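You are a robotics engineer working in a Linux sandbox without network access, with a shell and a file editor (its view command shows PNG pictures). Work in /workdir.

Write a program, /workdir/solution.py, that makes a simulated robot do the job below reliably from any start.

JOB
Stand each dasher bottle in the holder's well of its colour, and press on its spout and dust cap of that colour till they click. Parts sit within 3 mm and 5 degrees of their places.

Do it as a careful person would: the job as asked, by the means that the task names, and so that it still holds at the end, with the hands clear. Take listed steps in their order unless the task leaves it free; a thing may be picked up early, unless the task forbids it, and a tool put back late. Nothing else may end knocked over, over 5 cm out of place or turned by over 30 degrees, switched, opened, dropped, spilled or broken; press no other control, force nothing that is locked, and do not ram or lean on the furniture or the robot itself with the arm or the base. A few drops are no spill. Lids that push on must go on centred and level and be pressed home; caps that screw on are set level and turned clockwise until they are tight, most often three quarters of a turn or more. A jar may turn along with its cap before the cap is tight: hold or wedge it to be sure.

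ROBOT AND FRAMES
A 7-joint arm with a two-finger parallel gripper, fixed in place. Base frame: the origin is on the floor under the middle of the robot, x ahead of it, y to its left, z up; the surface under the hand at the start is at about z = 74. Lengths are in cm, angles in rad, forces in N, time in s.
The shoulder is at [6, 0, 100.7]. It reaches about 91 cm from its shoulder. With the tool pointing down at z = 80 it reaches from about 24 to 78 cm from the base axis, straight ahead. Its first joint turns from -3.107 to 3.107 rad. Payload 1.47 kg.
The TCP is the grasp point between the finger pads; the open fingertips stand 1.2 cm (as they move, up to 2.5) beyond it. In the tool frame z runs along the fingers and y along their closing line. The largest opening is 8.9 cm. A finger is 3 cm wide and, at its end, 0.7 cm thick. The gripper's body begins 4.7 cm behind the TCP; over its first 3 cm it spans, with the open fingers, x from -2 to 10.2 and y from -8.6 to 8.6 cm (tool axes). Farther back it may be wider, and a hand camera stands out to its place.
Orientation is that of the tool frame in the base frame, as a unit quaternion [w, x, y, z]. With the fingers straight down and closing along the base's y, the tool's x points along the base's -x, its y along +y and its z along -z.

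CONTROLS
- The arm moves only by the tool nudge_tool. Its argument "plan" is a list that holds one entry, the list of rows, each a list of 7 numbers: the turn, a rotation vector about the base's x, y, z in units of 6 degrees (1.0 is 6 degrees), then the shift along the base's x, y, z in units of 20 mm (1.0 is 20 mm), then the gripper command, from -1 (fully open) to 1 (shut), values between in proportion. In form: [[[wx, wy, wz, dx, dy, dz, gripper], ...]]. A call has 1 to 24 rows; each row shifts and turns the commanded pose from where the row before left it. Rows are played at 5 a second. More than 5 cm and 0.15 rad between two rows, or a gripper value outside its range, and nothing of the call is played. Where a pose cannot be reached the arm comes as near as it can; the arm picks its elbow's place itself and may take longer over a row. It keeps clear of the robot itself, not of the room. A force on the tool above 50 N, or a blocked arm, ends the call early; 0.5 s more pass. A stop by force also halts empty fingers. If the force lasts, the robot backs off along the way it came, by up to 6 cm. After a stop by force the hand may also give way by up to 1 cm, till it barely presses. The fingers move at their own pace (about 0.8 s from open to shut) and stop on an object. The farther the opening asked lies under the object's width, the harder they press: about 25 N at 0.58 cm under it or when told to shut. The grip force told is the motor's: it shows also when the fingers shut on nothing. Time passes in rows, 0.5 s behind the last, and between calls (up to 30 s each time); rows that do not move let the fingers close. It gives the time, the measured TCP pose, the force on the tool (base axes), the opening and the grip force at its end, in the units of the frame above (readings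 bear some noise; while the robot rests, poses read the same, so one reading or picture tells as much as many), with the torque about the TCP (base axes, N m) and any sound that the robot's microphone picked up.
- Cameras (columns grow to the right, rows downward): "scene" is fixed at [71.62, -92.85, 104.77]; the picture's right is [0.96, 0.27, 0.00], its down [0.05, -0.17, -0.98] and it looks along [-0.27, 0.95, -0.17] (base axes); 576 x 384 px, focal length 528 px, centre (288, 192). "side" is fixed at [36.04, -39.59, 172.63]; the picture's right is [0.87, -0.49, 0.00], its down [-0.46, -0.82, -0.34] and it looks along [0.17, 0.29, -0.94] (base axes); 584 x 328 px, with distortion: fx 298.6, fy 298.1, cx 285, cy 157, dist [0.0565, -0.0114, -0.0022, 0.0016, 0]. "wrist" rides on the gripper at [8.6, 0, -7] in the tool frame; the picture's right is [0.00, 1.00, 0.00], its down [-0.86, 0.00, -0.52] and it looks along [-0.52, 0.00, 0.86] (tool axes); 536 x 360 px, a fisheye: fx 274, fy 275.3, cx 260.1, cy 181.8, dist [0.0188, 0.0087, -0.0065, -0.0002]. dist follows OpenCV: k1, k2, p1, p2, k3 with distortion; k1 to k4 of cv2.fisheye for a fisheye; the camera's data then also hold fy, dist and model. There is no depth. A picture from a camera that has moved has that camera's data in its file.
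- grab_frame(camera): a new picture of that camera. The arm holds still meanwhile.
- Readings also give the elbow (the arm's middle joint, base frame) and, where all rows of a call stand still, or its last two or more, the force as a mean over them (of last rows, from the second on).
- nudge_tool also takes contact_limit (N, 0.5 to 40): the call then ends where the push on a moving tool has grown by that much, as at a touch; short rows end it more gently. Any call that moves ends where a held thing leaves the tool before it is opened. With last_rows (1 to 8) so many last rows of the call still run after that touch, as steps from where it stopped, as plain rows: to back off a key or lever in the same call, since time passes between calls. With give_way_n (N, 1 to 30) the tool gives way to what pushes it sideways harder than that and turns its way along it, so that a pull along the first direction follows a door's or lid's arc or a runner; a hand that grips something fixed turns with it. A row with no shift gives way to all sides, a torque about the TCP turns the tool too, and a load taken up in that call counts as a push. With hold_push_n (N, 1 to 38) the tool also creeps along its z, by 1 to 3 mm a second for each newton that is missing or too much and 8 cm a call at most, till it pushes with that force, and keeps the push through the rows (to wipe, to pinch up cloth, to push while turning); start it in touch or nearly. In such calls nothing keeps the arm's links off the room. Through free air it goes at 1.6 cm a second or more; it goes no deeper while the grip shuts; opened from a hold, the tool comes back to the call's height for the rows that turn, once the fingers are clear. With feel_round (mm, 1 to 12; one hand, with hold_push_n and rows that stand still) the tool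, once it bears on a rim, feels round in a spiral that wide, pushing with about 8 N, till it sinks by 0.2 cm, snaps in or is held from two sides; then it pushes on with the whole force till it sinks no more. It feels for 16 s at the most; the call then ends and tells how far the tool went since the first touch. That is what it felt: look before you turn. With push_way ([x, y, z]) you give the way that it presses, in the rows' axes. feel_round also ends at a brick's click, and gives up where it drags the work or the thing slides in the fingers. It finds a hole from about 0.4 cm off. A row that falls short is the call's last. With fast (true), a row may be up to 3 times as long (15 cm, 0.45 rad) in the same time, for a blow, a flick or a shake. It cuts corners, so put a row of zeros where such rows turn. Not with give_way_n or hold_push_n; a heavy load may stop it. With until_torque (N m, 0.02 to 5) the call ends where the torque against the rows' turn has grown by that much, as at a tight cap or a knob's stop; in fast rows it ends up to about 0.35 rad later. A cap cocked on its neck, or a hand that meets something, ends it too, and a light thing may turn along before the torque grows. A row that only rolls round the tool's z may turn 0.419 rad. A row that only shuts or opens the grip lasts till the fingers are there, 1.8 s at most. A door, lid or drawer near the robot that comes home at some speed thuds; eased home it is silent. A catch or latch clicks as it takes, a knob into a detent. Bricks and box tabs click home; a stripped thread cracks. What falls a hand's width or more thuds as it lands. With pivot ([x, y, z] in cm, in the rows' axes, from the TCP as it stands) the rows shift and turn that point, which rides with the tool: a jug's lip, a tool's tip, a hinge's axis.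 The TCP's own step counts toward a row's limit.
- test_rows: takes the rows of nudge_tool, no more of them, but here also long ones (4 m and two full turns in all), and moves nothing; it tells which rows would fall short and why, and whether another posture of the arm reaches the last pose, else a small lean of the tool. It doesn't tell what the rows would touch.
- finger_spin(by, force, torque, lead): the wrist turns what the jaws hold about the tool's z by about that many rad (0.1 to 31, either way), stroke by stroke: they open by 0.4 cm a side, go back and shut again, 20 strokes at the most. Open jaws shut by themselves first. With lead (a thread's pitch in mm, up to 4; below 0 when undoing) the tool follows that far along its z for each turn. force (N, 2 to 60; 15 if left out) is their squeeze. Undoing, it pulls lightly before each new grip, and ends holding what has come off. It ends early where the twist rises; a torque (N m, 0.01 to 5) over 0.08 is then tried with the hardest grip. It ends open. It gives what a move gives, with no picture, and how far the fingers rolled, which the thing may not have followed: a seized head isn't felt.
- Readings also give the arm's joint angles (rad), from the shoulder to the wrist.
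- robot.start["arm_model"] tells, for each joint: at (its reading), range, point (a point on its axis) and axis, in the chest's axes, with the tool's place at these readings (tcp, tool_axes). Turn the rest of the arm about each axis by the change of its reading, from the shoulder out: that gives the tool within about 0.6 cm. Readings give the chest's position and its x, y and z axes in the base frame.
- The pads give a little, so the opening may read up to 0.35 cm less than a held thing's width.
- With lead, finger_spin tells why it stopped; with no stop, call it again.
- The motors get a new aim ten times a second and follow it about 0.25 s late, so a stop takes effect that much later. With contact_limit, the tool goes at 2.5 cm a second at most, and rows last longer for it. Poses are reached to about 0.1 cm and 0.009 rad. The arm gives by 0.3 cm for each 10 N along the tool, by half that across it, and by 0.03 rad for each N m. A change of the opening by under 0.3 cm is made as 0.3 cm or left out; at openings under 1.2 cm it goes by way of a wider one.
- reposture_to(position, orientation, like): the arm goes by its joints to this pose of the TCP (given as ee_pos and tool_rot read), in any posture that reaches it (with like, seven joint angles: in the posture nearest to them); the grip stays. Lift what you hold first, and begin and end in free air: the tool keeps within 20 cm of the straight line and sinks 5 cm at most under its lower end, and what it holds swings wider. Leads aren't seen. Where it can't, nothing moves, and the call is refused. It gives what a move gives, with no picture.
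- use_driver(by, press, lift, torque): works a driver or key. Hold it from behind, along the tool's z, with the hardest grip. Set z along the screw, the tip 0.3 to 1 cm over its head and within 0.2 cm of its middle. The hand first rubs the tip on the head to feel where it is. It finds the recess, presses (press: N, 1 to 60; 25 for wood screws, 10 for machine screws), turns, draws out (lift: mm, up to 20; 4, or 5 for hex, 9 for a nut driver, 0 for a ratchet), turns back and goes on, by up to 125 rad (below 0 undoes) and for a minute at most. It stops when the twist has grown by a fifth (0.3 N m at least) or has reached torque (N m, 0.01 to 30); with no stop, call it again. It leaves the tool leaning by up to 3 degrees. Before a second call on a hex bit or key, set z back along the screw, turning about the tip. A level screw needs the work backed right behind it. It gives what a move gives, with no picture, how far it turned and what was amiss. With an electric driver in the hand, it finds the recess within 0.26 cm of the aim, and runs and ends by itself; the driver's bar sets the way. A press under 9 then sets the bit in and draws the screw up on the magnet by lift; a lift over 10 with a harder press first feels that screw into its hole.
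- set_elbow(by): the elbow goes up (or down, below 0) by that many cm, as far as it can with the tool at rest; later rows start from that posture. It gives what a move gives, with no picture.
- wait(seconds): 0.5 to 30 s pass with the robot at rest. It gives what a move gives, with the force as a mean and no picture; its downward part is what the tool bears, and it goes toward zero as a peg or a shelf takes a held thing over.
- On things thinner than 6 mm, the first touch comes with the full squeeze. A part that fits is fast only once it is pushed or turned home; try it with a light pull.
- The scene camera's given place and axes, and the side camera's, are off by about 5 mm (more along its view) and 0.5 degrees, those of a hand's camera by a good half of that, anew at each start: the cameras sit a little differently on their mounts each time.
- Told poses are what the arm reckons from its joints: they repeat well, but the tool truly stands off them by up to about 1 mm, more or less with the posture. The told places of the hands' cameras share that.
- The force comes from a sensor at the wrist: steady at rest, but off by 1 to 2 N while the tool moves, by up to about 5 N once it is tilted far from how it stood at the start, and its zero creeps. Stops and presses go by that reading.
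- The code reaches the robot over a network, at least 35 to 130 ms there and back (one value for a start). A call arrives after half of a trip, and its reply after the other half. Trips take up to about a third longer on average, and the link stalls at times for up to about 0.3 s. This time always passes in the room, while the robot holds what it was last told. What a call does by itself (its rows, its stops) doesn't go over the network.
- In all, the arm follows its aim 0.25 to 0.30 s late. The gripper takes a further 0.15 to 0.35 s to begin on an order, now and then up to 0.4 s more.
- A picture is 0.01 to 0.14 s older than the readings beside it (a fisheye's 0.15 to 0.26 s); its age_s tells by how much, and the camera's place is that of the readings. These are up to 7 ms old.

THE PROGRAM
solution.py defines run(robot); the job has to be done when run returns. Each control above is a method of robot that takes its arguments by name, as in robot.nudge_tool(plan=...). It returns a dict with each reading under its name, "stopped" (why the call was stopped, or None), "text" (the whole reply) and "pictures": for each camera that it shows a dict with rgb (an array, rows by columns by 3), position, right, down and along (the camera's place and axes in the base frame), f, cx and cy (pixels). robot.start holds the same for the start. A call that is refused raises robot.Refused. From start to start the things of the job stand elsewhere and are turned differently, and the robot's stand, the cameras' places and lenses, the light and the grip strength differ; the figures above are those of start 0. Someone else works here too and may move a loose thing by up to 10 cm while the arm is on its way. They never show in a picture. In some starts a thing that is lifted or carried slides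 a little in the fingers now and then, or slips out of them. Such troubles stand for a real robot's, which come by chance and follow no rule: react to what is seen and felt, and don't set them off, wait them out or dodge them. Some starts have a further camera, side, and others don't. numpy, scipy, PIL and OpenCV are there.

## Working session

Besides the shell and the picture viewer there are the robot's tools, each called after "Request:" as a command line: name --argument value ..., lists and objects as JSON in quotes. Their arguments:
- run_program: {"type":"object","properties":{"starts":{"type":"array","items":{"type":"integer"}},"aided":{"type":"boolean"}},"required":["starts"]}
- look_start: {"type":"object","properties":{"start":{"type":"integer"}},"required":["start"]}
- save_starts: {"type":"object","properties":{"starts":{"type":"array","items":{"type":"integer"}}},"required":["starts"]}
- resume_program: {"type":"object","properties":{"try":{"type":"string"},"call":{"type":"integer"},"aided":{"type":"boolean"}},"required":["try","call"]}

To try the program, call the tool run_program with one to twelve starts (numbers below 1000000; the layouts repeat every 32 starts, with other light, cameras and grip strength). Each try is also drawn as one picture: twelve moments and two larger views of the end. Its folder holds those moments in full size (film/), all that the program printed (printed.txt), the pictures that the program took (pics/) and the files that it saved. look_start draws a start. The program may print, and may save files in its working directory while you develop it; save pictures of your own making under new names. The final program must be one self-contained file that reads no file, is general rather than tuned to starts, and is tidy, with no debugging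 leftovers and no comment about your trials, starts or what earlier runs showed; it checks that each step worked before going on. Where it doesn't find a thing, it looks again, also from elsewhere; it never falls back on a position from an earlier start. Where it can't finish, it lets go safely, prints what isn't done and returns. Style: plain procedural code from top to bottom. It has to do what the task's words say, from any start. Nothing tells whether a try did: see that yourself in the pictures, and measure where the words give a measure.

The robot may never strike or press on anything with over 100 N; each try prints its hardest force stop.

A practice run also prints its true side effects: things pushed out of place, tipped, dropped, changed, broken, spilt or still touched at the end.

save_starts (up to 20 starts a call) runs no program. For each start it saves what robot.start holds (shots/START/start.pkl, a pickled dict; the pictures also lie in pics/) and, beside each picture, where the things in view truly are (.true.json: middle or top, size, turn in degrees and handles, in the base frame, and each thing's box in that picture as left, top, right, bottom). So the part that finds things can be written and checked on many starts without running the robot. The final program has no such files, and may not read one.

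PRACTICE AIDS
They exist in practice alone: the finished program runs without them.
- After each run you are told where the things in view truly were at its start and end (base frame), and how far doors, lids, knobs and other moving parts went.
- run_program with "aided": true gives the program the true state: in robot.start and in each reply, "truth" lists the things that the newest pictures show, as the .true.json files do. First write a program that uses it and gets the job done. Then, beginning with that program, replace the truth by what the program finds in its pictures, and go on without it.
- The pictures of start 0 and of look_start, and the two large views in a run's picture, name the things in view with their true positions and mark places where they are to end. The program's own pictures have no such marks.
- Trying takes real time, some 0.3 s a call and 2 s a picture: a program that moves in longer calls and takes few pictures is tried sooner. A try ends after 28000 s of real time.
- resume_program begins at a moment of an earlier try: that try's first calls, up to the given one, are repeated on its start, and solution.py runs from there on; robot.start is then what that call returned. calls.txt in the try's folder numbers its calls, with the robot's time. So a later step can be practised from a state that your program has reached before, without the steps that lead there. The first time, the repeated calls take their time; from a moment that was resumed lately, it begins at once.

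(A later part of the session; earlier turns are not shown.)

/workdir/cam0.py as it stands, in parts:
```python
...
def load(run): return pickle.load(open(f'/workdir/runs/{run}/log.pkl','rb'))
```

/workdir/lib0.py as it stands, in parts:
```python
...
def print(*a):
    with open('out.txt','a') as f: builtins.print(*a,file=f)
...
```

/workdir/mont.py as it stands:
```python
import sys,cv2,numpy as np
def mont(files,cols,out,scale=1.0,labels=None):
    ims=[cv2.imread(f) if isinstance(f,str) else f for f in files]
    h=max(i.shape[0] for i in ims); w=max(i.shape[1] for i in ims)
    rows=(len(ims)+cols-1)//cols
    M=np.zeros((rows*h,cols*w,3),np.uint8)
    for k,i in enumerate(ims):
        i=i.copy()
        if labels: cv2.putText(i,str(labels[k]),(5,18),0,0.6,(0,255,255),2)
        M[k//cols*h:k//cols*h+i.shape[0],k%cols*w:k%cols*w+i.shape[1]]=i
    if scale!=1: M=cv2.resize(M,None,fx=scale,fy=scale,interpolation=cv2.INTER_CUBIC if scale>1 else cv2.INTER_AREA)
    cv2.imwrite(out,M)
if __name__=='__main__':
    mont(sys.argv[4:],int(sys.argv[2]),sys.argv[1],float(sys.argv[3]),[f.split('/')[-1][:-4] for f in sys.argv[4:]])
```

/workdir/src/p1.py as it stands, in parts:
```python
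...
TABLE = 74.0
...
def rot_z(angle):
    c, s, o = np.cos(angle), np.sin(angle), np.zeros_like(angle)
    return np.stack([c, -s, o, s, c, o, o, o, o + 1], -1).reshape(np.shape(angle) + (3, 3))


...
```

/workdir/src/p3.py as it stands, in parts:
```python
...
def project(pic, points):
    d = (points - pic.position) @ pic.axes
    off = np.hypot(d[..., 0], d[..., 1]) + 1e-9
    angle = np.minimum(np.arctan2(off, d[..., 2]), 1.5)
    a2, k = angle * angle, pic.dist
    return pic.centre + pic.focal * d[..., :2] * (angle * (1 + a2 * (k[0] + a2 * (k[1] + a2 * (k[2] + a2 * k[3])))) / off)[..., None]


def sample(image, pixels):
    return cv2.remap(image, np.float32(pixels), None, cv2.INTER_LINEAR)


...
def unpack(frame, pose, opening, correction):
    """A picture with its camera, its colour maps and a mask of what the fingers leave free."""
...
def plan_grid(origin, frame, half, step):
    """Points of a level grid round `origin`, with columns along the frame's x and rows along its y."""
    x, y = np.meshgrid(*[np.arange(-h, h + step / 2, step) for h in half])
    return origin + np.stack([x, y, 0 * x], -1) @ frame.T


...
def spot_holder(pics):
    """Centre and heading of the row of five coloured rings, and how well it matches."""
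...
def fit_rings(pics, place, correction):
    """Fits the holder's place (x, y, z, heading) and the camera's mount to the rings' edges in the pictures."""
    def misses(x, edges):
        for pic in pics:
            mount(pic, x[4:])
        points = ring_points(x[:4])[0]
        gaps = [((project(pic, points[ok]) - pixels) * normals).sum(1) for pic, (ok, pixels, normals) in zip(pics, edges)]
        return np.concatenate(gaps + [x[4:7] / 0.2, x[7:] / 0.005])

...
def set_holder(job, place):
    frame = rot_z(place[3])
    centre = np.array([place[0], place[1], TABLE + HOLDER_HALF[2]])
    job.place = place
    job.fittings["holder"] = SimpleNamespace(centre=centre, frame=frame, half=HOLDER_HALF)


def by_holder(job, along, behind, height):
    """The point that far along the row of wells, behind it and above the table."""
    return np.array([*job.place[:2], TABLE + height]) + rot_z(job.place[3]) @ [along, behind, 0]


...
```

Request:
run_program --starts '[1,3,4,8,10,11,14,15,17,18]' --aided true

```text
start 1: the program ran to its end; ended at 70 s after 67 calls; force stops 0; side effects: none; picture: runs/009_start1/film.png
truly, at the start (base frame, cm): red dasher bottle middle [51.7, 43.4, 79.2], turned 126.0 degrees; yellow dasher bottle middle [38.7, 62.5, 79.2], turned 54.0 degrees; green dasher bottle middle [56.4, 30.3, 79.2], turned -66.0 degrees; blue dasher bottle middle [61.7, 39.2, 79.2], turned -16.0 degrees; purple dasher bottle middle [36.4, 21.0, 79.2], turned -74.0 degrees; red spout middle [43.9, 58.9, 75.3], turned 136.0 degrees; red dust cap middle [42.7, 48.7, 74.8], turned -152.0 degrees; yellow spout middle [52.8, 25.0, 75.3], turned -77.0 degrees; yellow dust cap middle [17.1, 42.5, 74.8], turned -81.0 degrees; green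 spout middle [36.5, 54.7, 75.3], turned 54.0 degrees; green dust cap middle [26.2, 33.1, 74.8], turned 179.0 degrees; blue spout middle [47.3, 53.0, 75.3], turned 178.0 degrees; blue dust cap middle [44.3, 17.7, 74.8], turned -138.0 degrees; purple spout middle [44.5, 36.0, 78.1], turned -169.0 degrees; purple dust cap middle [22.0, 47.6, 74.8], turned 24.0 degrees; spout block middle [32.7, 34.8, 75.3], turned -45.0 degrees
truly, at the end (base frame, cm): red dasher bottle middle [51.7, 43.4, 79.2], turned 126.0 degrees; yellow dasher bottle middle [38.7, 62.5, 79.2], turned 54.0 degrees; green dasher bottle middle [56.4, 30.3, 79.2], turned -66.0 degrees; blue dasher bottle middle [61.7, 39.2, 79.2], turned -16.0 degrees; purple dasher bottle middle [36.4, 21.0, 79.2], turned -74.0 degrees; red spout middle [43.9, 58.9, 75.3], turned 136.0 degrees; red dust cap middle [42.7, 48.7, 74.8], turned -152.0 degrees; yellow spout middle [52.8, 25.0, 75.3], turned -77.0 degrees; yellow dust cap middle [17.1, 42.5, 74.8], turned -81.0 degrees; green spout middle [36.5, 54.7, 75.3], turned 54.0 degrees; green dust cap middle [26.2, 33.1, 74.8], turned 179.0 degrees; blue spout middle [47.3, 53.0, 75.3], turned 178.0 degrees; blue dust cap middle [44.3, 17.7, 74.8], turned -138.0 degrees; purple spout middle [44.5, 36.0, 78.1], turned -169.0 degrees; purple dust cap middle [22.0, 47.6, 74.8], turned 24.0 degrees; spout block middle [32.7, 34.8, 75.3], turned -45.0 degrees

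start 3: the program ran to its end; ended at 72 s after 67 calls; force stops 0; side effects: none; picture: runs/009_start3/film.png
truly, at the start (base frame, cm): red dasher bottle middle [43.9, 54.5, 79.2], turned 66.0 degrees; yellow dasher bottle middle [29.5, 42.6, 79.2], turned -4.0 degrees; green dasher bottle middle [55.5, 52.0, 79.2], turned 90.0 degrees; blue dasher bottle middle [40.7, 18.6, 79.2], turned 39.0 degrees; purple dasher bottle middle [44.9, 47.4, 79.2], turned -7.0 degrees; red spout middle [35.2, 54.5, 75.3], turned -48.0 degrees; red dust cap middle [57.0, 45.4, 74.8], turned -43.0 degrees; yellow spout middle [30.5, 20.8, 75.3], turned -112.0 degrees; yellow dust cap middle [52.8, 21.4, 74.8], turned -1.0 degrees; green spout middle [41.9, 36.6, 78.1], turned 106.0 degrees; green dust cap middle [68.7, 23.2, 74.8], turned 84.0 degrees; blue spout middle [27.7, 50.9, 75.3], turned -171.0 degrees; blue dust cap middle [67.8, 47.1, 74.8], turned -171.0 degrees; purple spout middle [37.5, 44.4, 75.3], turned 92.0 degrees; purple dust cap middle [31.9, 29.7, 74.8], turned -160.0 degrees
truly, at the end (base frame, cm): red dasher bottle middle [43.9, 54.5, 79.2], turned 66.0 degrees; yellow dasher bottle middle [29.5, 42.6, 79.2], turned -4.0 degrees; green dasher bottle middle [55.5, 52.0, 79.2], turned 90.0 degrees; blue dasher bottle middle [40.7, 18.6, 79.2], turned 39.0 degrees; purple dasher bottle middle [44.9, 47.4, 79.2], turned -7.0 degrees; red spout middle [35.2, 54.5, 75.3], turned -48.0 degrees; red dust cap middle [57.0, 45.4, 74.8], turned -43.0 degrees; yellow spout middle [30.5, 20.8, 75.3], turned -112.0 degrees; yellow dust cap middle [52.8, 21.4, 74.8], turned -1.0 degrees; green spout middle [41.9, 36.6, 78.1], turned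 106.0 degrees; green dust cap middle [68.7, 23.2, 74.8], turned 84.0 degrees; blue spout middle [27.7, 50.9, 75.3], turned -171.0 degrees; blue dust cap middle [67.8, 47.1, 74.8], turned -171.0 degrees; purple spout middle [37.5, 44.4, 75.3], turned 92.0 degrees; purple dust cap middle [31.9, 29.7, 74.8], turned -160.0 degrees; spout block middle [48.5, 27.7, 75.3], turned 0.0 degrees

start 4: the program ran to its end; ended at 73 s after 67 calls; force stops 0; side effects: none; picture: runs/009_start4/film.png
truly, at the start (base frame, cm): red dasher bottle middle [62.9, 31.7, 79.2], turned 156.0 degrees; yellow dasher bottle middle [53.5, 53.1, 79.2], turned 44.0 degrees; green dasher bottle middle [60.7, 43.7, 79.2], turned -60.0 degrees; blue dasher bottle middle [49.8, 43.0, 79.2], turned -23.0 degrees; purple dasher bottle middle [46.3, 57.9, 79.2], turned 148.0 degrees; red spout middle [50.0, 15.4, 75.3], turned 173.0 degrees; red dust cap middle [45.7, 22.0, 74.8], turned 135.0 degrees; yellow spout middle [27.5, 29.1, 75.3], turned 121.0 degrees; yellow dust cap middle [42.9, 18.0, 74.8], turned -32.0 degrees; green spout middle [20.4, 46.6, 75.3], turned 170.0 degrees; green dust cap middle [16.6, 33.2, 74.8], turned 173.0 degrees; blue spout middle [37.7, 55.7, 75.3], turned -133.0 degrees; blue dust cap middle [54.0, 24.1, 74.8], turned -110.0 degrees; purple spout middle [24.5, 54.0, 75.3], turned 131.0 degrees; purple dust cap middle [20.2, 37.0, 75.8], turned -141.0 degrees; spout block middle [32.7, 34.8, 75.3], turned -45.0 degrees
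truly, at the end (base frame, cm): red dasher bottle middle [62.9, 31.7, 79.2], turned 156.0 degrees; yellow dasher bottle middle [53.5, 53.1, 79.2], turned 44.0 degrees; green dasher bottle middle [60.7, 43.7, 79.2], turned -60.0 degrees; blue dasher bottle middle [49.8, 43.0, 79.2], turned -23.0 degrees; purple dasher bottle middle [46.3, 57.9, 79.2], turned 148.0 degrees; red spout middle [50.0, 15.4, 75.3], turned 173.0 degrees; red dust cap middle [45.7, 22.0, 74.8], turned 135.0 degrees; yellow spout middle [27.5, 29.1, 75.3], turned 121.0 degrees; yellow dust cap middle [42.9, 18.0, 74.8], turned -32.0 degrees; green spout middle [20.4, 46.6, 75.3], turned 170.0 degrees; green dust cap middle [16.6, 33.2, 74.8], turned 173.0 degrees; blue spout middle [37.7, 55.7, 75.3], turned -133.0 degrees; blue dust cap middle [54.0, 24.1, 74.8], turned -110.0 degrees; purple spout middle [24.5, 54.0, 75.3], turned 131.0 degrees; purple dust cap middle [20.2, 37.0, 75.8], turned -141.0 degrees; spout block middle [32.7, 34.8, 75.3], turned -45.0 degrees

start 8: the program ran to its end; ended at 74 s after 67 calls; force stops 0; side effects: none; picture: runs/009_start8/film.png
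truly, at the start (base frame, cm): red dasher bottle middle [47.4, 50.6, 79.2], turned -32.0 degrees; yellow dasher bottle middle [28.3, 49.8, 79.2], turned 92.0 degrees; green dasher bottle middle [55.6, 48.2, 79.2], turned -125.0 degrees; blue dasher bottle middle [35.1, 47.3, 79.2], turned -62.0 degrees; purple dasher bottle middle [71.4, 38.1, 79.2], turned -43.0 degrees; red spout middle [27.0, 26.2, 75.3], turned -83.0 degrees; red dust cap middle [50.3, 20.5, 74.8], turned 109.0 degrees; yellow spout middle [57.4, 37.1, 78.1], turned 155.0 degrees; yellow dust cap middle [25.4, 43.6, 74.8], turned -69.0 degrees; green spout middle [36.8, 19.9, 75.3], turned -99.0 degrees; green dust cap middle [63.6, 23.2, 74.8], turned 59.0 degrees; blue spout middle [71.7, 28.8, 75.3], turned -22.0 degrees; blue dust cap middle [60.1, 31.3, 74.8], turned -108.0 degrees; purple spout middle [30.1, 36.5, 78.1], turned 59.0 degrees; purple dust cap middle [30.3, 20.3, 74.8], turned -13.0 degrees; spout block middle [43.5, 27.7, 75.3], turned 0.0 degrees
truly, at the end (base frame, cm): red dasher bottle middle [47.4, 50.6, 79.2], turned -32.0 degrees; yellow dasher bottle middle [28.3, 49.8, 79.2], turned 92.0 degrees; green dasher bottle middle [55.6, 48.2, 79.2], turned -125.0 degrees; blue dasher bottle middle [35.1, 47.3, 79.2], turned -62.0 degrees; purple dasher bottle middle [71.4, 38.1, 79.2], turned -43.0 degrees; red spout middle [27.0, 26.2, 75.3], turned -83.0 degrees; red dust cap middle [50.3, 20.5, 74.8], turned 109.0 degrees; yellow spout middle [57.4, 37.1, 78.1], turned 155.0 degrees; yellow dust cap middle [25.4, 43.6, 74.8], turned -69.0 degrees; green spout middle [36.8, 19.9, 75.3], turned -99.0 degrees; green dust cap middle [63.6, 23.2, 74.8], turned 59.0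 degrees; blue spout middle [71.7, 28.8, 75.3], turned -22.0 degrees; blue dust cap middle [60.1, 31.3, 74.8], turned -108.0 degrees; purple spout middle [30.1, 36.5, 78.1], turned 59.0 degrees; purple dust cap middle [30.3, 20.3, 74.8], turned -13.0 degrees; spout block middle [43.5, 27.7, 75.3], turned 0.0 degrees

start 10: the program ran to its end; ended at 74 s after 67 calls; force stops 0; side effects: none; picture: runs/009_start10/film.png
truly, at the start (base frame, cm): red dasher bottle middle [42.6, 54.9, 79.2], turned -148.0 degrees; yellow dasher bottle middle [53.5, 45.5, 79.2], turned 173.0 degrees; green dasher bottle middle [50.8, 36.2, 79.2], turned -110.0 degrees; blue dasher bottle middle [47.5, 49.1, 79.2], turned -135.0 degrees; purple dasher bottle middle [61.0, 36.6, 79.2], turned -132.0 degrees; red spout middle [32.5, 54.5, 75.3], turned 135.0 degrees; red dust cap middle [56.8, 31.0, 74.8], turned -37.0 degrees; yellow spout middle [52.8, 6.8, 75.3], turned -113.0 degrees; yellow dust cap middle [45.1, 39.9, 74.8], turned -51.0 degrees; green spout middle [49.4, 24.8, 78.1], turned 23.0 degrees; green dust cap middle [62.8, 25.0, 74.8], turned 119.0 degrees; blue spout middle [17.0, 26.4, 75.3], turned -180.0 degrees; blue dust cap middle [25.1, 21.7, 74.8], turned -163.0 degrees; purple spout middle [36.8, 12.4, 75.3], turned 126.0 degrees; purple dust cap middle [58.3, 17.8, 74.8], turned 172.0 degrees; spout block middle [32.7, 27.7, 75.3], turned -45.0 degrees
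truly, at the end (base frame, cm): red dasher bottle middle [42.6, 54.9, 79.2], turned -148.0 degrees; yellow dasher bottle middle [53.5, 45.5, 79.2], turned 173.0 degrees; green dasher bottle middle [50.8, 36.2, 79.2], turned -110.0 degrees; blue dasher bottle middle [47.5, 49.1, 79.2], turned -135.0 degrees; purple dasher bottle middle [61.0, 36.6, 79.2], turned -132.0 degrees; red spout middle [32.5, 54.5, 75.3], turned 135.0 degrees; red dust cap middle [56.8, 31.0, 74.8], turned -37.0 degrees; yellow spout middle [52.8, 6.8, 75.3], turned -113.0 degrees; yellow dust cap middle [45.1, 39.9, 74.8], turned -51.0 degrees; green spout middle [49.4, 24.8, 78.1], turned 23.0 degrees; green dust cap middle [62.8, 25.0, 74.8], turned 119.0 degrees; blue spout middle [17.0, 26.4, 75.3], turned -180.0 degrees; blue dust cap middle [25.1, 21.7, 74.8], turned -163.0 degrees; purple spout middle [36.8, 12.4, 75.3], turned 126.0 degrees; purple dust cap middle [58.3, 17.8, 74.8], turned 172.0 degrees; spout block middle [32.7, 27.7, 75.3], turned -45.0 degrees

start 11: the program ran to its end; ended at 70 s after 67 calls; force stops 0; side effects: none; picture: runs/009_start11/film.png
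truly, at the start (base frame, cm): red dasher bottle middle [72.6, 12.6, 79.2], turned 63.0 degrees; yellow dasher bottle middle [57.0, 32.8, 79.2], turned 134.0 degrees; green dasher bottle middle [54.1, 42.3, 79.2], turned -173.0 degrees; blue dasher bottle middle [47.8, 52.1, 79.2], turned -138.0 degrees; purple dasher bottle middle [42.8, 45.4, 79.2], turned 40.0 degrees; red spout middle [29.6, 18.1, 75.3], turned -101.0 degrees; red dust cap middle [54.1, 8.0, 74.8], turned 128.0 degrees; yellow spout middle [53.7, -1.1, 75.3], turned 20.0 degrees; yellow dust cap middle [36.6, 43.5, 74.8], turned 168.0 degrees; green spout middle [24.0, 30.1, 75.3], turned 133.0 degrees; green dust cap middle [39.5, 11.8, 74.8], turned 76.0 degrees; blue spout middle [61.1, 38.9, 75.3], turned 168.0 degrees; blue dust cap middle [55.1, 26.2, 74.8], turned 40.0 degrees; purple spout middle [47.0, 2.9, 75.3], turned 172.0 degrees; purple dust cap middle [30.0, 35.0, 74.8], turned -118.0 degrees; spout block middle [39.7, 20.7, 75.3], turned -45.0 degrees
truly, at the end (base frame, cm): red dasher bottle middle [72.6, 12.6, 79.2], turned 63.0 degrees; yellow dasher bottle middle [57.0, 32.8, 79.2], turned 134.0 degrees; green dasher bottle middle [54.1, 42.3, 79.2], turned -173.0 degrees; blue dasher bottle middle [47.8, 52.1, 79.2], turned -138.0 degrees; purple dasher bottle middle [42.8, 45.4, 79.2], turned 40.0 degrees; red spout middle [29.6, 18.1, 75.3], turned -101.0 degrees; red dust cap middle [54.1, 8.0, 74.8], turned 128.0 degrees; yellow spout middle [53.7, -1.1, 75.3], turned 20.0 degrees; yellow dust cap middle [36.6, 43.5, 74.8], turned 168.0 degrees; green spout middle [24.0, 30.1, 75.3], turned 133.0 degrees; green dust cap middle [39.5, 11.8, 74.8], turned 76.0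 degrees; blue spout middle [61.1, 38.9, 75.3], turned 168.0 degrees; blue dust cap middle [55.1, 26.2, 74.8], turned 40.0 degrees; purple spout middle [47.0, 2.9, 75.3], turned 172.0 degrees; purple dust cap middle [30.0, 35.0, 74.8], turned -118.0 degrees; spout block middle [39.7, 20.7, 75.3], turned -45.0 degrees

start 14: the program ran to its end; ended at 70 s after 67 calls; force stops 0; side effects: none; picture: runs/009_start14/film.png
truly, at the start (base frame, cm): red dasher bottle middle [39.1, 8.3, 79.2], turned 29.0 degrees; yellow dasher bottle middle [62.5, 6.4, 79.2], turned -12.0 degrees; green dasher bottle middle [54.1, -19.6, 79.2], turned -21.0 degrees; blue dasher bottle middle [83.3, -6.6, 79.2], turned -50.0 degrees; purple dasher bottle middle [56.7, 15.8, 79.2], turned 79.0 degrees; red spout middle [37.5, -4.9, 75.3], turned 108.0 degrees; red dust cap middle [55.7, 23.4, 74.8], turned 40.0 degrees; yellow spout middle [67.7, 14.7, 75.3], turned -159.0 degrees; yellow dust cap middle [45.1, -7.5, 74.8], turned 3.0 degrees; green spout middle [32.4, 3.7, 75.3], turned 129.0 degrees; green dust cap middle [72.1, -8.8, 75.0], turned 49.0 degrees; blue spout middle [63.5, -11.8, 75.3], turned -148.0 degrees; blue dust cap middle [66.4, -20.1, 74.8], turned 32.0 degrees; purple spout middle [75.9, -1.1, 75.3], turned -161.0 degrees; purple dust cap middle [51.1, -12.8, 74.8], turned -21.0 degrees
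truly, at the end (base frame, cm): red dasher bottle middle [39.1, 8.3, 79.2], turned 29.0 degrees; yellow dasher bottle middle [62.5, 6.4, 79.2], turned -12.0 degrees; green dasher bottle middle [54.1, -19.6, 79.2], turned -21.0 degrees; blue dasher bottle middle [83.3, -6.6, 79.2], turned -50.0 degrees; purple dasher bottle middle [56.7, 15.8, 79.2], turned 79.0 degrees; red spout middle [37.5, -4.9, 75.3], turned 108.0 degrees; red dust cap middle [55.7, 23.4, 74.8], turned 40.0 degrees; yellow spout middle [67.7, 14.7, 75.3], turned -159.0 degrees; yellow dust cap middle [45.1, -7.5, 74.8], turned 3.0 degrees; green spout middle [32.4, 3.7, 75.3], turned 129.0 degrees; green dust cap middle [72.1, -8.8, 75.0], turned 49.0 degrees; blue spout middle [63.5, -11.8, 75.3], turned -148.0 degrees; blue dust cap middle [66.4, -20.1, 74.8], turned 32.0 degrees; purple spout middle [75.9, -1.1, 75.3], turned -161.0 degrees; purple dust cap middle [51.1, -12.8, 74.8], turned -21.0 degrees; dasher bottle leaflet middle [81.9, 25.6, 87.3], turned -45.0 degrees

start 15: the program ran to its end; ended at 77 s after 67 calls; force stops 0; side effects: none; picture: runs/009_start15/film.png
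truly, at the start (base frame, cm): red dasher bottle middle [49.4, 34.4, 79.2], turned 162.0 degrees; yellow dasher bottle middle [22.0, 59.7, 79.2], turned -110.0 degrees; green dasher bottle middle [66.4, 53.6, 79.2], turned -44.0 degrees; blue dasher bottle middle [26.2, 68.9, 79.2], turned 85.0 degrees; purple dasher bottle middle [37.6, 67.6, 79.2], turned 131.0 degrees; red spout middle [19.7, 49.0, 75.3], turned 154.0 degrees; red dust cap middle [39.1, 58.8, 74.8], turned 56.0 degrees; yellow spout middle [53.9, 70.4, 75.3], turned -128.0 degrees; yellow dust cap middle [41.6, 36.9, 74.8], turned -140.0 degrees; green spout middle [21.7, 40.9, 75.3], turned -6.0 degrees; green dust cap middle [58.6, 48.4, 74.8], turned -92.0 degrees; blue spout middle [32.9, 43.9, 77.9], turned -92.0 degrees; blue dust cap middle [56.3, 46.2, 74.8], turned 146.0 degrees; purple spout middle [29.0, 35.6, 75.3], turned -135.0 degrees; purple dust cap middle [62.6, 42.4, 74.8], turned -166.0 degrees
truly, at the end (base frame, cm): red dasher bottle middle [49.4, 34.4, 79.2], turned 162.0 degrees; yellow dasher bottle middle [22.0, 59.7, 79.2], turned -110.0 degrees; green dasher bottle middle [66.4, 53.6, 79.2], turned -44.0 degrees; blue dasher bottle middle [26.2, 68.9, 79.2], turned 85.0 degrees; purple dasher bottle middle [37.6, 67.6, 79.2], turned 131.0 degrees; red spout middle [19.7, 49.0, 75.3], turned 154.0 degrees; red dust cap middle [39.1, 58.8, 74.8], turned 56.0 degrees; yellow spout middle [53.9, 70.4, 75.3], turned -128.0 degrees; yellow dust cap middle [41.6, 36.9, 74.8], turned -140.0 degrees; green spout middle [21.7, 40.9, 75.3], turned -6.0 degrees; green dust cap middle [58.6, 48.4, 74.8], turned -92.0 degrees; blue spout middle [32.9, 43.9, 77.9], turned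 -92.0 degrees; blue dust cap middle [56.3, 46.2, 74.8], turned 146.0 degrees; purple spout middle [29.0, 35.6, 75.3], turned -135.0 degrees; purple dust cap middle [62.6, 42.4, 74.8], turned -166.0 degrees; spout block middle [37.7, 43.8, 75.3], turned -2.0 degrees

start 17: the program ran to its end; ended at 79 s after 67 calls; force stops 0; side effects: none; picture: runs/009_start17/film.png
truly, at the start (base frame, cm): red dasher bottle middle [65.6, 43.6, 79.2], turned -112.0 degrees; yellow dasher bottle middle [41.1, 68.7, 79.2], turned -31.0 degrees; green dasher bottle middle [50.4, 26.2, 79.2], turned -126.0 degrees; blue dasher bottle middle [50.7, 50.8, 79.2], turned 154.0 degrees; purple dasher bottle middle [56.8, 54.9, 79.2], turned -113.0 degrees; red spout middle [34.4, 54.0, 78.1], turned 35.0 degrees; red dust cap middle [35.7, 30.2, 74.8], turned 177.0 degrees; yellow spout middle [22.0, 36.8, 75.3], turned 170.0 degrees; yellow dust cap middle [32.6, 67.2, 74.8], turned 173.0 degrees; green spout middle [43.1, 54.4, 75.3], turned 109.0 degrees; green dust cap middle [28.3, 34.0, 74.8], turned -141.0 degrees; blue spout middle [54.9, 33.4, 75.3], turned -86.0 degrees; blue dust cap middle [16.9, 46.7, 74.8], turned 155.0 degrees; purple spout middle [25.2, 63.4, 75.3], turned 89.0 degrees; purple dust cap middle [42.7, 27.5, 74.8], turned -61.0 degrees; spout block middle [32.7, 41.9, 75.3], turned -45.0 degrees
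truly, at the end (base frame, cm): red dasher bottle middle [65.6, 43.6, 79.2], turned -112.0 degrees; yellow dasher bottle middle [41.1, 68.7, 79.2], turned -31.0 degrees; green dasher bottle middle [50.4, 26.2, 79.2], turned -126.0 degrees; blue dasher bottle middle [50.7, 50.8, 79.2], turned 154.0 degrees; purple dasher bottle middle [56.8, 54.9, 79.2], turned -113.0 degrees; red spout middle [34.4, 54.0, 78.1], turned 35.0 degrees; red dust cap middle [35.7, 30.2, 74.8], turned 177.0 degrees; yellow spout middle [22.0, 36.8, 75.3], turned 170.0 degrees; yellow dust cap middle [32.6, 67.2, 74.8], turned 173.0 degrees; green spout middle [43.1, 54.4, 75.3], turned 109.0 degrees; green dust cap middle [28.3, 34.0, 74.8], turned -141.0 degrees; blue spout middle [54.9, 33.4, 75.3], turned -86.0 degrees; blue dust cap middle [16.9, 46.7, 74.8], turned 155.0 degrees; purple spout middle [25.2, 63.4, 75.3], turned 89.0 degrees; purple dust cap middle [42.7, 27.5, 74.8], turned -61.0 degrees; spout block middle [32.7, 41.9, 75.3], turned -45.0 degrees

start 18: the program ran to its end; ended at 73 s after 67 calls; force stops 0; side effects: none; picture: runs/009_start18/film.png
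truly, at the start (base frame, cm): red dasher bottle middle [55.2, 51.2, 79.2], turned -27.0 degrees; yellow dasher bottle middle [47.4, 45.8, 79.2], turned -152.0 degrees; green dasher bottle middle [56.5, 38.3, 79.2], turned 30.0 degrees; blue dasher bottle middle [44.7, 38.6, 79.2], turned 77.0 degrees; purple dasher bottle middle [70.7, 40.2, 79.2], turned 44.0 degrees; red spout middle [56.7, 16.7, 75.3], turned 167.0 degrees; red dust cap middle [65.6, 20.3, 74.8], turned 7.0 degrees; yellow spout middle [36.1, 47.0, 75.3], turned 69.0 degrees; yellow dust cap middle [49.9, 17.6, 74.8], turned -31.0 degrees; green spout middle [39.9, 11.6, 75.3], turned -149.0 degrees; green dust cap middle [27.5, 19.9, 74.8], turned 106.0 degrees; blue spout middle [29.6, 27.7, 75.3], turned -25.0 degrees; blue dust cap middle [30.5, 15.4, 74.8], turned 50.0 degrees; purple spout middle [67.1, 14.3, 75.3], turned -157.0 degrees; purple dust cap middle [55.4, 12.4, 74.8], turned 123.0 degrees; spout block middle [48.5, 22.7, 75.3], turned 0.0 degrees
truly, at the end (base frame, cm): red dasher bottle middle [55.2, 51.2, 79.2], turned -27.0 degrees; yellow dasher bottle middle [47.4, 45.8, 79.2], turned -152.0 degrees; green dasher bottle middle [56.5, 38.3, 79.2], turned 30.0 degrees; blue dasher bottle middle [44.7, 38.6, 79.2], turned 77.0 degrees; purple dasher bottle middle [70.7, 40.2, 79.2], turned 44.0 degrees; red spout middle [56.7, 16.7, 75.3], turned 167.0 degrees; red dust cap middle [65.6, 20.3, 74.8], turned 7.0 degrees; yellow spout middle [36.1, 47.0, 75.3], turned 69.0 degrees; yellow dust cap middle [49.9, 17.6, 74.8], turned -31.0 degrees; green spout middle [39.9, 11.6, 75.3], turned -149.0 degrees; green dust cap middle [27.5, 19.9, 74.8], turned 106.0 degrees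; blue spout middle [29.6, 27.7, 75.3], turned -25.0 degrees; blue dust cap middle [30.5, 15.4, 74.8], turned 50.0 degrees; purple spout middle [67.1, 14.3, 75.3], turned -157.0 degrees; purple dust cap middle [55.4, 12.4, 74.8], turned 123.0 degrees; spout block middle [48.5, 22.7, 75.3], turned 0.0 degrees
```

```bash
cd /workdir && grep "rings\|NO \|REFUS" runs/009_start*/out.txt | cut -c10-170; cat > d.py <<'EOF'
import numpy as np, pickle, glob, cv2, sys, time
from types import SimpleNamespace
from mont import mont
def module(*parts):
    import types
    m=types.ModuleType('s'); m.__dict__['dbg']=lambda *a:None
    for p in parts: exec(compile(open(f'/workdir/src/{p}.py').read(),f'src/{p}.py','exec'),m.__dict__)
    return m
np.set_printoptions(precision=2,suppress=True,linewidth=200)
SET=[0,1,3,4,8,10,11,12,14,15,17,18]
def logof(i): return pickle.load(open(glob.glob(f'/workdir/runs/00[89]_start{i}/log.pkl')[0],'rb'))
def setup(s,i):
    L=logof(i)
    up=lambda l,c=np.zeros(6): s.unpack(l['frame'],l['pose'],l['opening'],c)
    job=SimpleNamespace(fittings={},things=[],held=None,correction=np.zeros(6))
    m,c,h=s.spot_holder([up(l) for l in L[:2]])
    sv=[l for l in L if l.get('tag')=='survey']
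    place,job.correction,n=s.fit_rings([up(l) for l in sv],np.append(c,h),job.correction)
    s.set_holder(job,place)
    T={}
    for l in L: T.update({t['name']:t for t in l['truth']})
    return job,[up(l,job.correction) for l in sv],{l['tag']:up(l,job.correction) for l in L if l.get('tag') not in (None,'survey')},T
EOF
python3 - <<'EOF'
import re
t=open('/workdir/src/p3.py').read()
t=t.replace("[x[4:7] / 0.2, x[7:] / 0.005])","[(x[2:3] - TABLE - 3.6) / 0.003, x[4:7] / 0.2, x[7:] / 0.005])")
open('/workdir/src/p3.py','w').write(t)
EOF
cat > a1.py <<'EOF'
from d import *
s=module('p1','p2','p3')
ims=[]
for i in SET:
    job,pics,close,T=setup(s,i)
    F=s.rot_z(job.place[3]); o=s.by_holder(job,0,0,0)
    loc=lambda n: ((np.array(T[n]['centre'])-o)@F)[:2] if n in T else None
    print(i,job.place[:3],np.degrees(job.place[3]).round(1),job.correction[:3],np.degrees(job.correction[3:]),'block',loc('spout block'),'board',loc('dasher bottle leaflet'))
    g=s.plan_grid(s.by_holder(job,2,4,0),F,(32,30),0.17)
    V=[np.where(s.sample(p.free,s.project(p,g))[...,None]>0.9,s.sample(p.rgb,s.project(p,g)).astype(float),np.nan) for p in pics]
    ims.append(np.uint8(np.nan_to_num(np.nanmedian(V,0)))[::-1,:,::-1].copy())
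mont(ims,4,'v/a.png',1.0,SET)
EOF
python3 a1.py 2>/dev/null
```

```text
start1/out.txt:[22|29] rings [39.16 41.37 77.53  5.5 ] [ 0.07 -0.01  0.6 ] [-0.08 -0.01 -0.14] 1473
start10/out.txt:[22|28] rings [39.33 34.15 77.42  5.49] [ 0.05 -0.07 -0.3 ] [0.27 0.08 0.31] 1418
start11/out.txt:[22|28] rings [46.34 27.18 77.55  5.5 ] [-0.02 -0.3  -0.39] [ 0.02 -0.1  -0.01] 1373
start14/out.txt:[22|30] rings [56.92  2.46 77.46  5.5 ] [-0.01  0.15 -0.09] [ 0.11 -0.11  0.29] 1450
start15/out.txt:[22|29] rings [38.47 52.03 77.57 -0.  ] [ 0.15  0.27 -0.11] [-0.24 -0.07 -0.19] 1560
start17/out.txt:[22|31] rings [39.31 48.44 77.47  5.5 ] [ 0.34 -0.15  0.21] [-0.16  0.27 -0.18] 1484
start18/out.txt:[22|30] rings [48.53 31.93 77.5  -0.  ] [ 0.22  0.06 -0.11] [-0.15  0.07  0.  ] 1580
start3/out.txt:[22|29] rings [48.52 37.05 77.47  0.  ] [-0.1   0.21  0.62] [ 0.02  0.38 -0.02] 1589
start4/out.txt:[22|30] rings [39.23 41.34 77.7   5.49] [-0.35  0.27 -0.2 ] [-0.06 -0.06  0.3 ] 1453
start8/out.txt:[22|30] rings [43.72 37.02 77.34 -0.  ] [0.11 0.13 0.17] [-0.29 -0.18 -0.28] 1570
0 [53.39 -1.02 77.6 ] 315.0 [-0.12 -0.19  0.32] [0.   0.38 0.12] block [-0.01 -9.31] board [ 2.19 34.88]
1 [39.16 41.37 77.6 ] 315.1 [ 0.08 -0.01  0.51] [-0.08 -0.03 -0.15] block [ 0.06 -9.21] board [ 8.75 35.33]
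3 [48.53 37.05 77.6 ] 0.0 [-0.09  0.19  0.45] [-0.    0.37 -0.02] block [-0.03 -9.35] board [ 3.8  32.65]
4 [39.24 41.34 77.6 ] 314.8 [-0.38  0.27 -0.08] [-0.05 -0.02  0.3 ] block [ 0.03 -9.25] board [ 6.82 33.91]
8 [43.72 37.01 77.6 ] -0.1 [ 0.14  0.08 -0.15] [-0.36 -0.2  -0.29] block [-0.21 -9.31] board [ 7.72 34.01]
10 [39.32 34.14 77.6 ] 314.8 [ 0.09 -0.09 -0.52] [0.22 0.02 0.31] block [-0.09 -9.24] board [10.82 35.  ]
11 [46.34 27.18 77.6 ] 314.9 [-0.01 -0.31 -0.45] [ 0.01 -0.11 -0.01] block [-0.09 -9.28] board [ 5.56 33.65]
12 [28.62 46.99 77.6 ] -0.1 [ 0.13  0.35 -0.16] [-0.02  0.05  0.21] block [-0.1  -9.29] board [ 6.   34.82]
14 [56.92  2.45 77.6 ] 315.0 [ 0.    0.08 -0.26] [ 0.01 -0.12  0.28] block [-0.04 -9.31] board [ 1.27 34.04]
15 [38.47 52.03 77.6 ] -0.1 [ 0.16  0.27 -0.15] [-0.25 -0.07 -0.19] block [-0.76 -8.23] board [ 0.69 33.57]
17 [39.3  48.43 77.6 ] 314.9 [ 0.35 -0.13  0.05] [-0.14  0.25 -0.18] block [-0.03 -9.29] board [ 5.83 34.28]
18 [48.53 31.92 77.6 ] -0.1 [ 0.23  0.05 -0.24] [-0.17  0.07 -0.  ] block [-0.01 -9.22] board [ 8.21 34.39]
```

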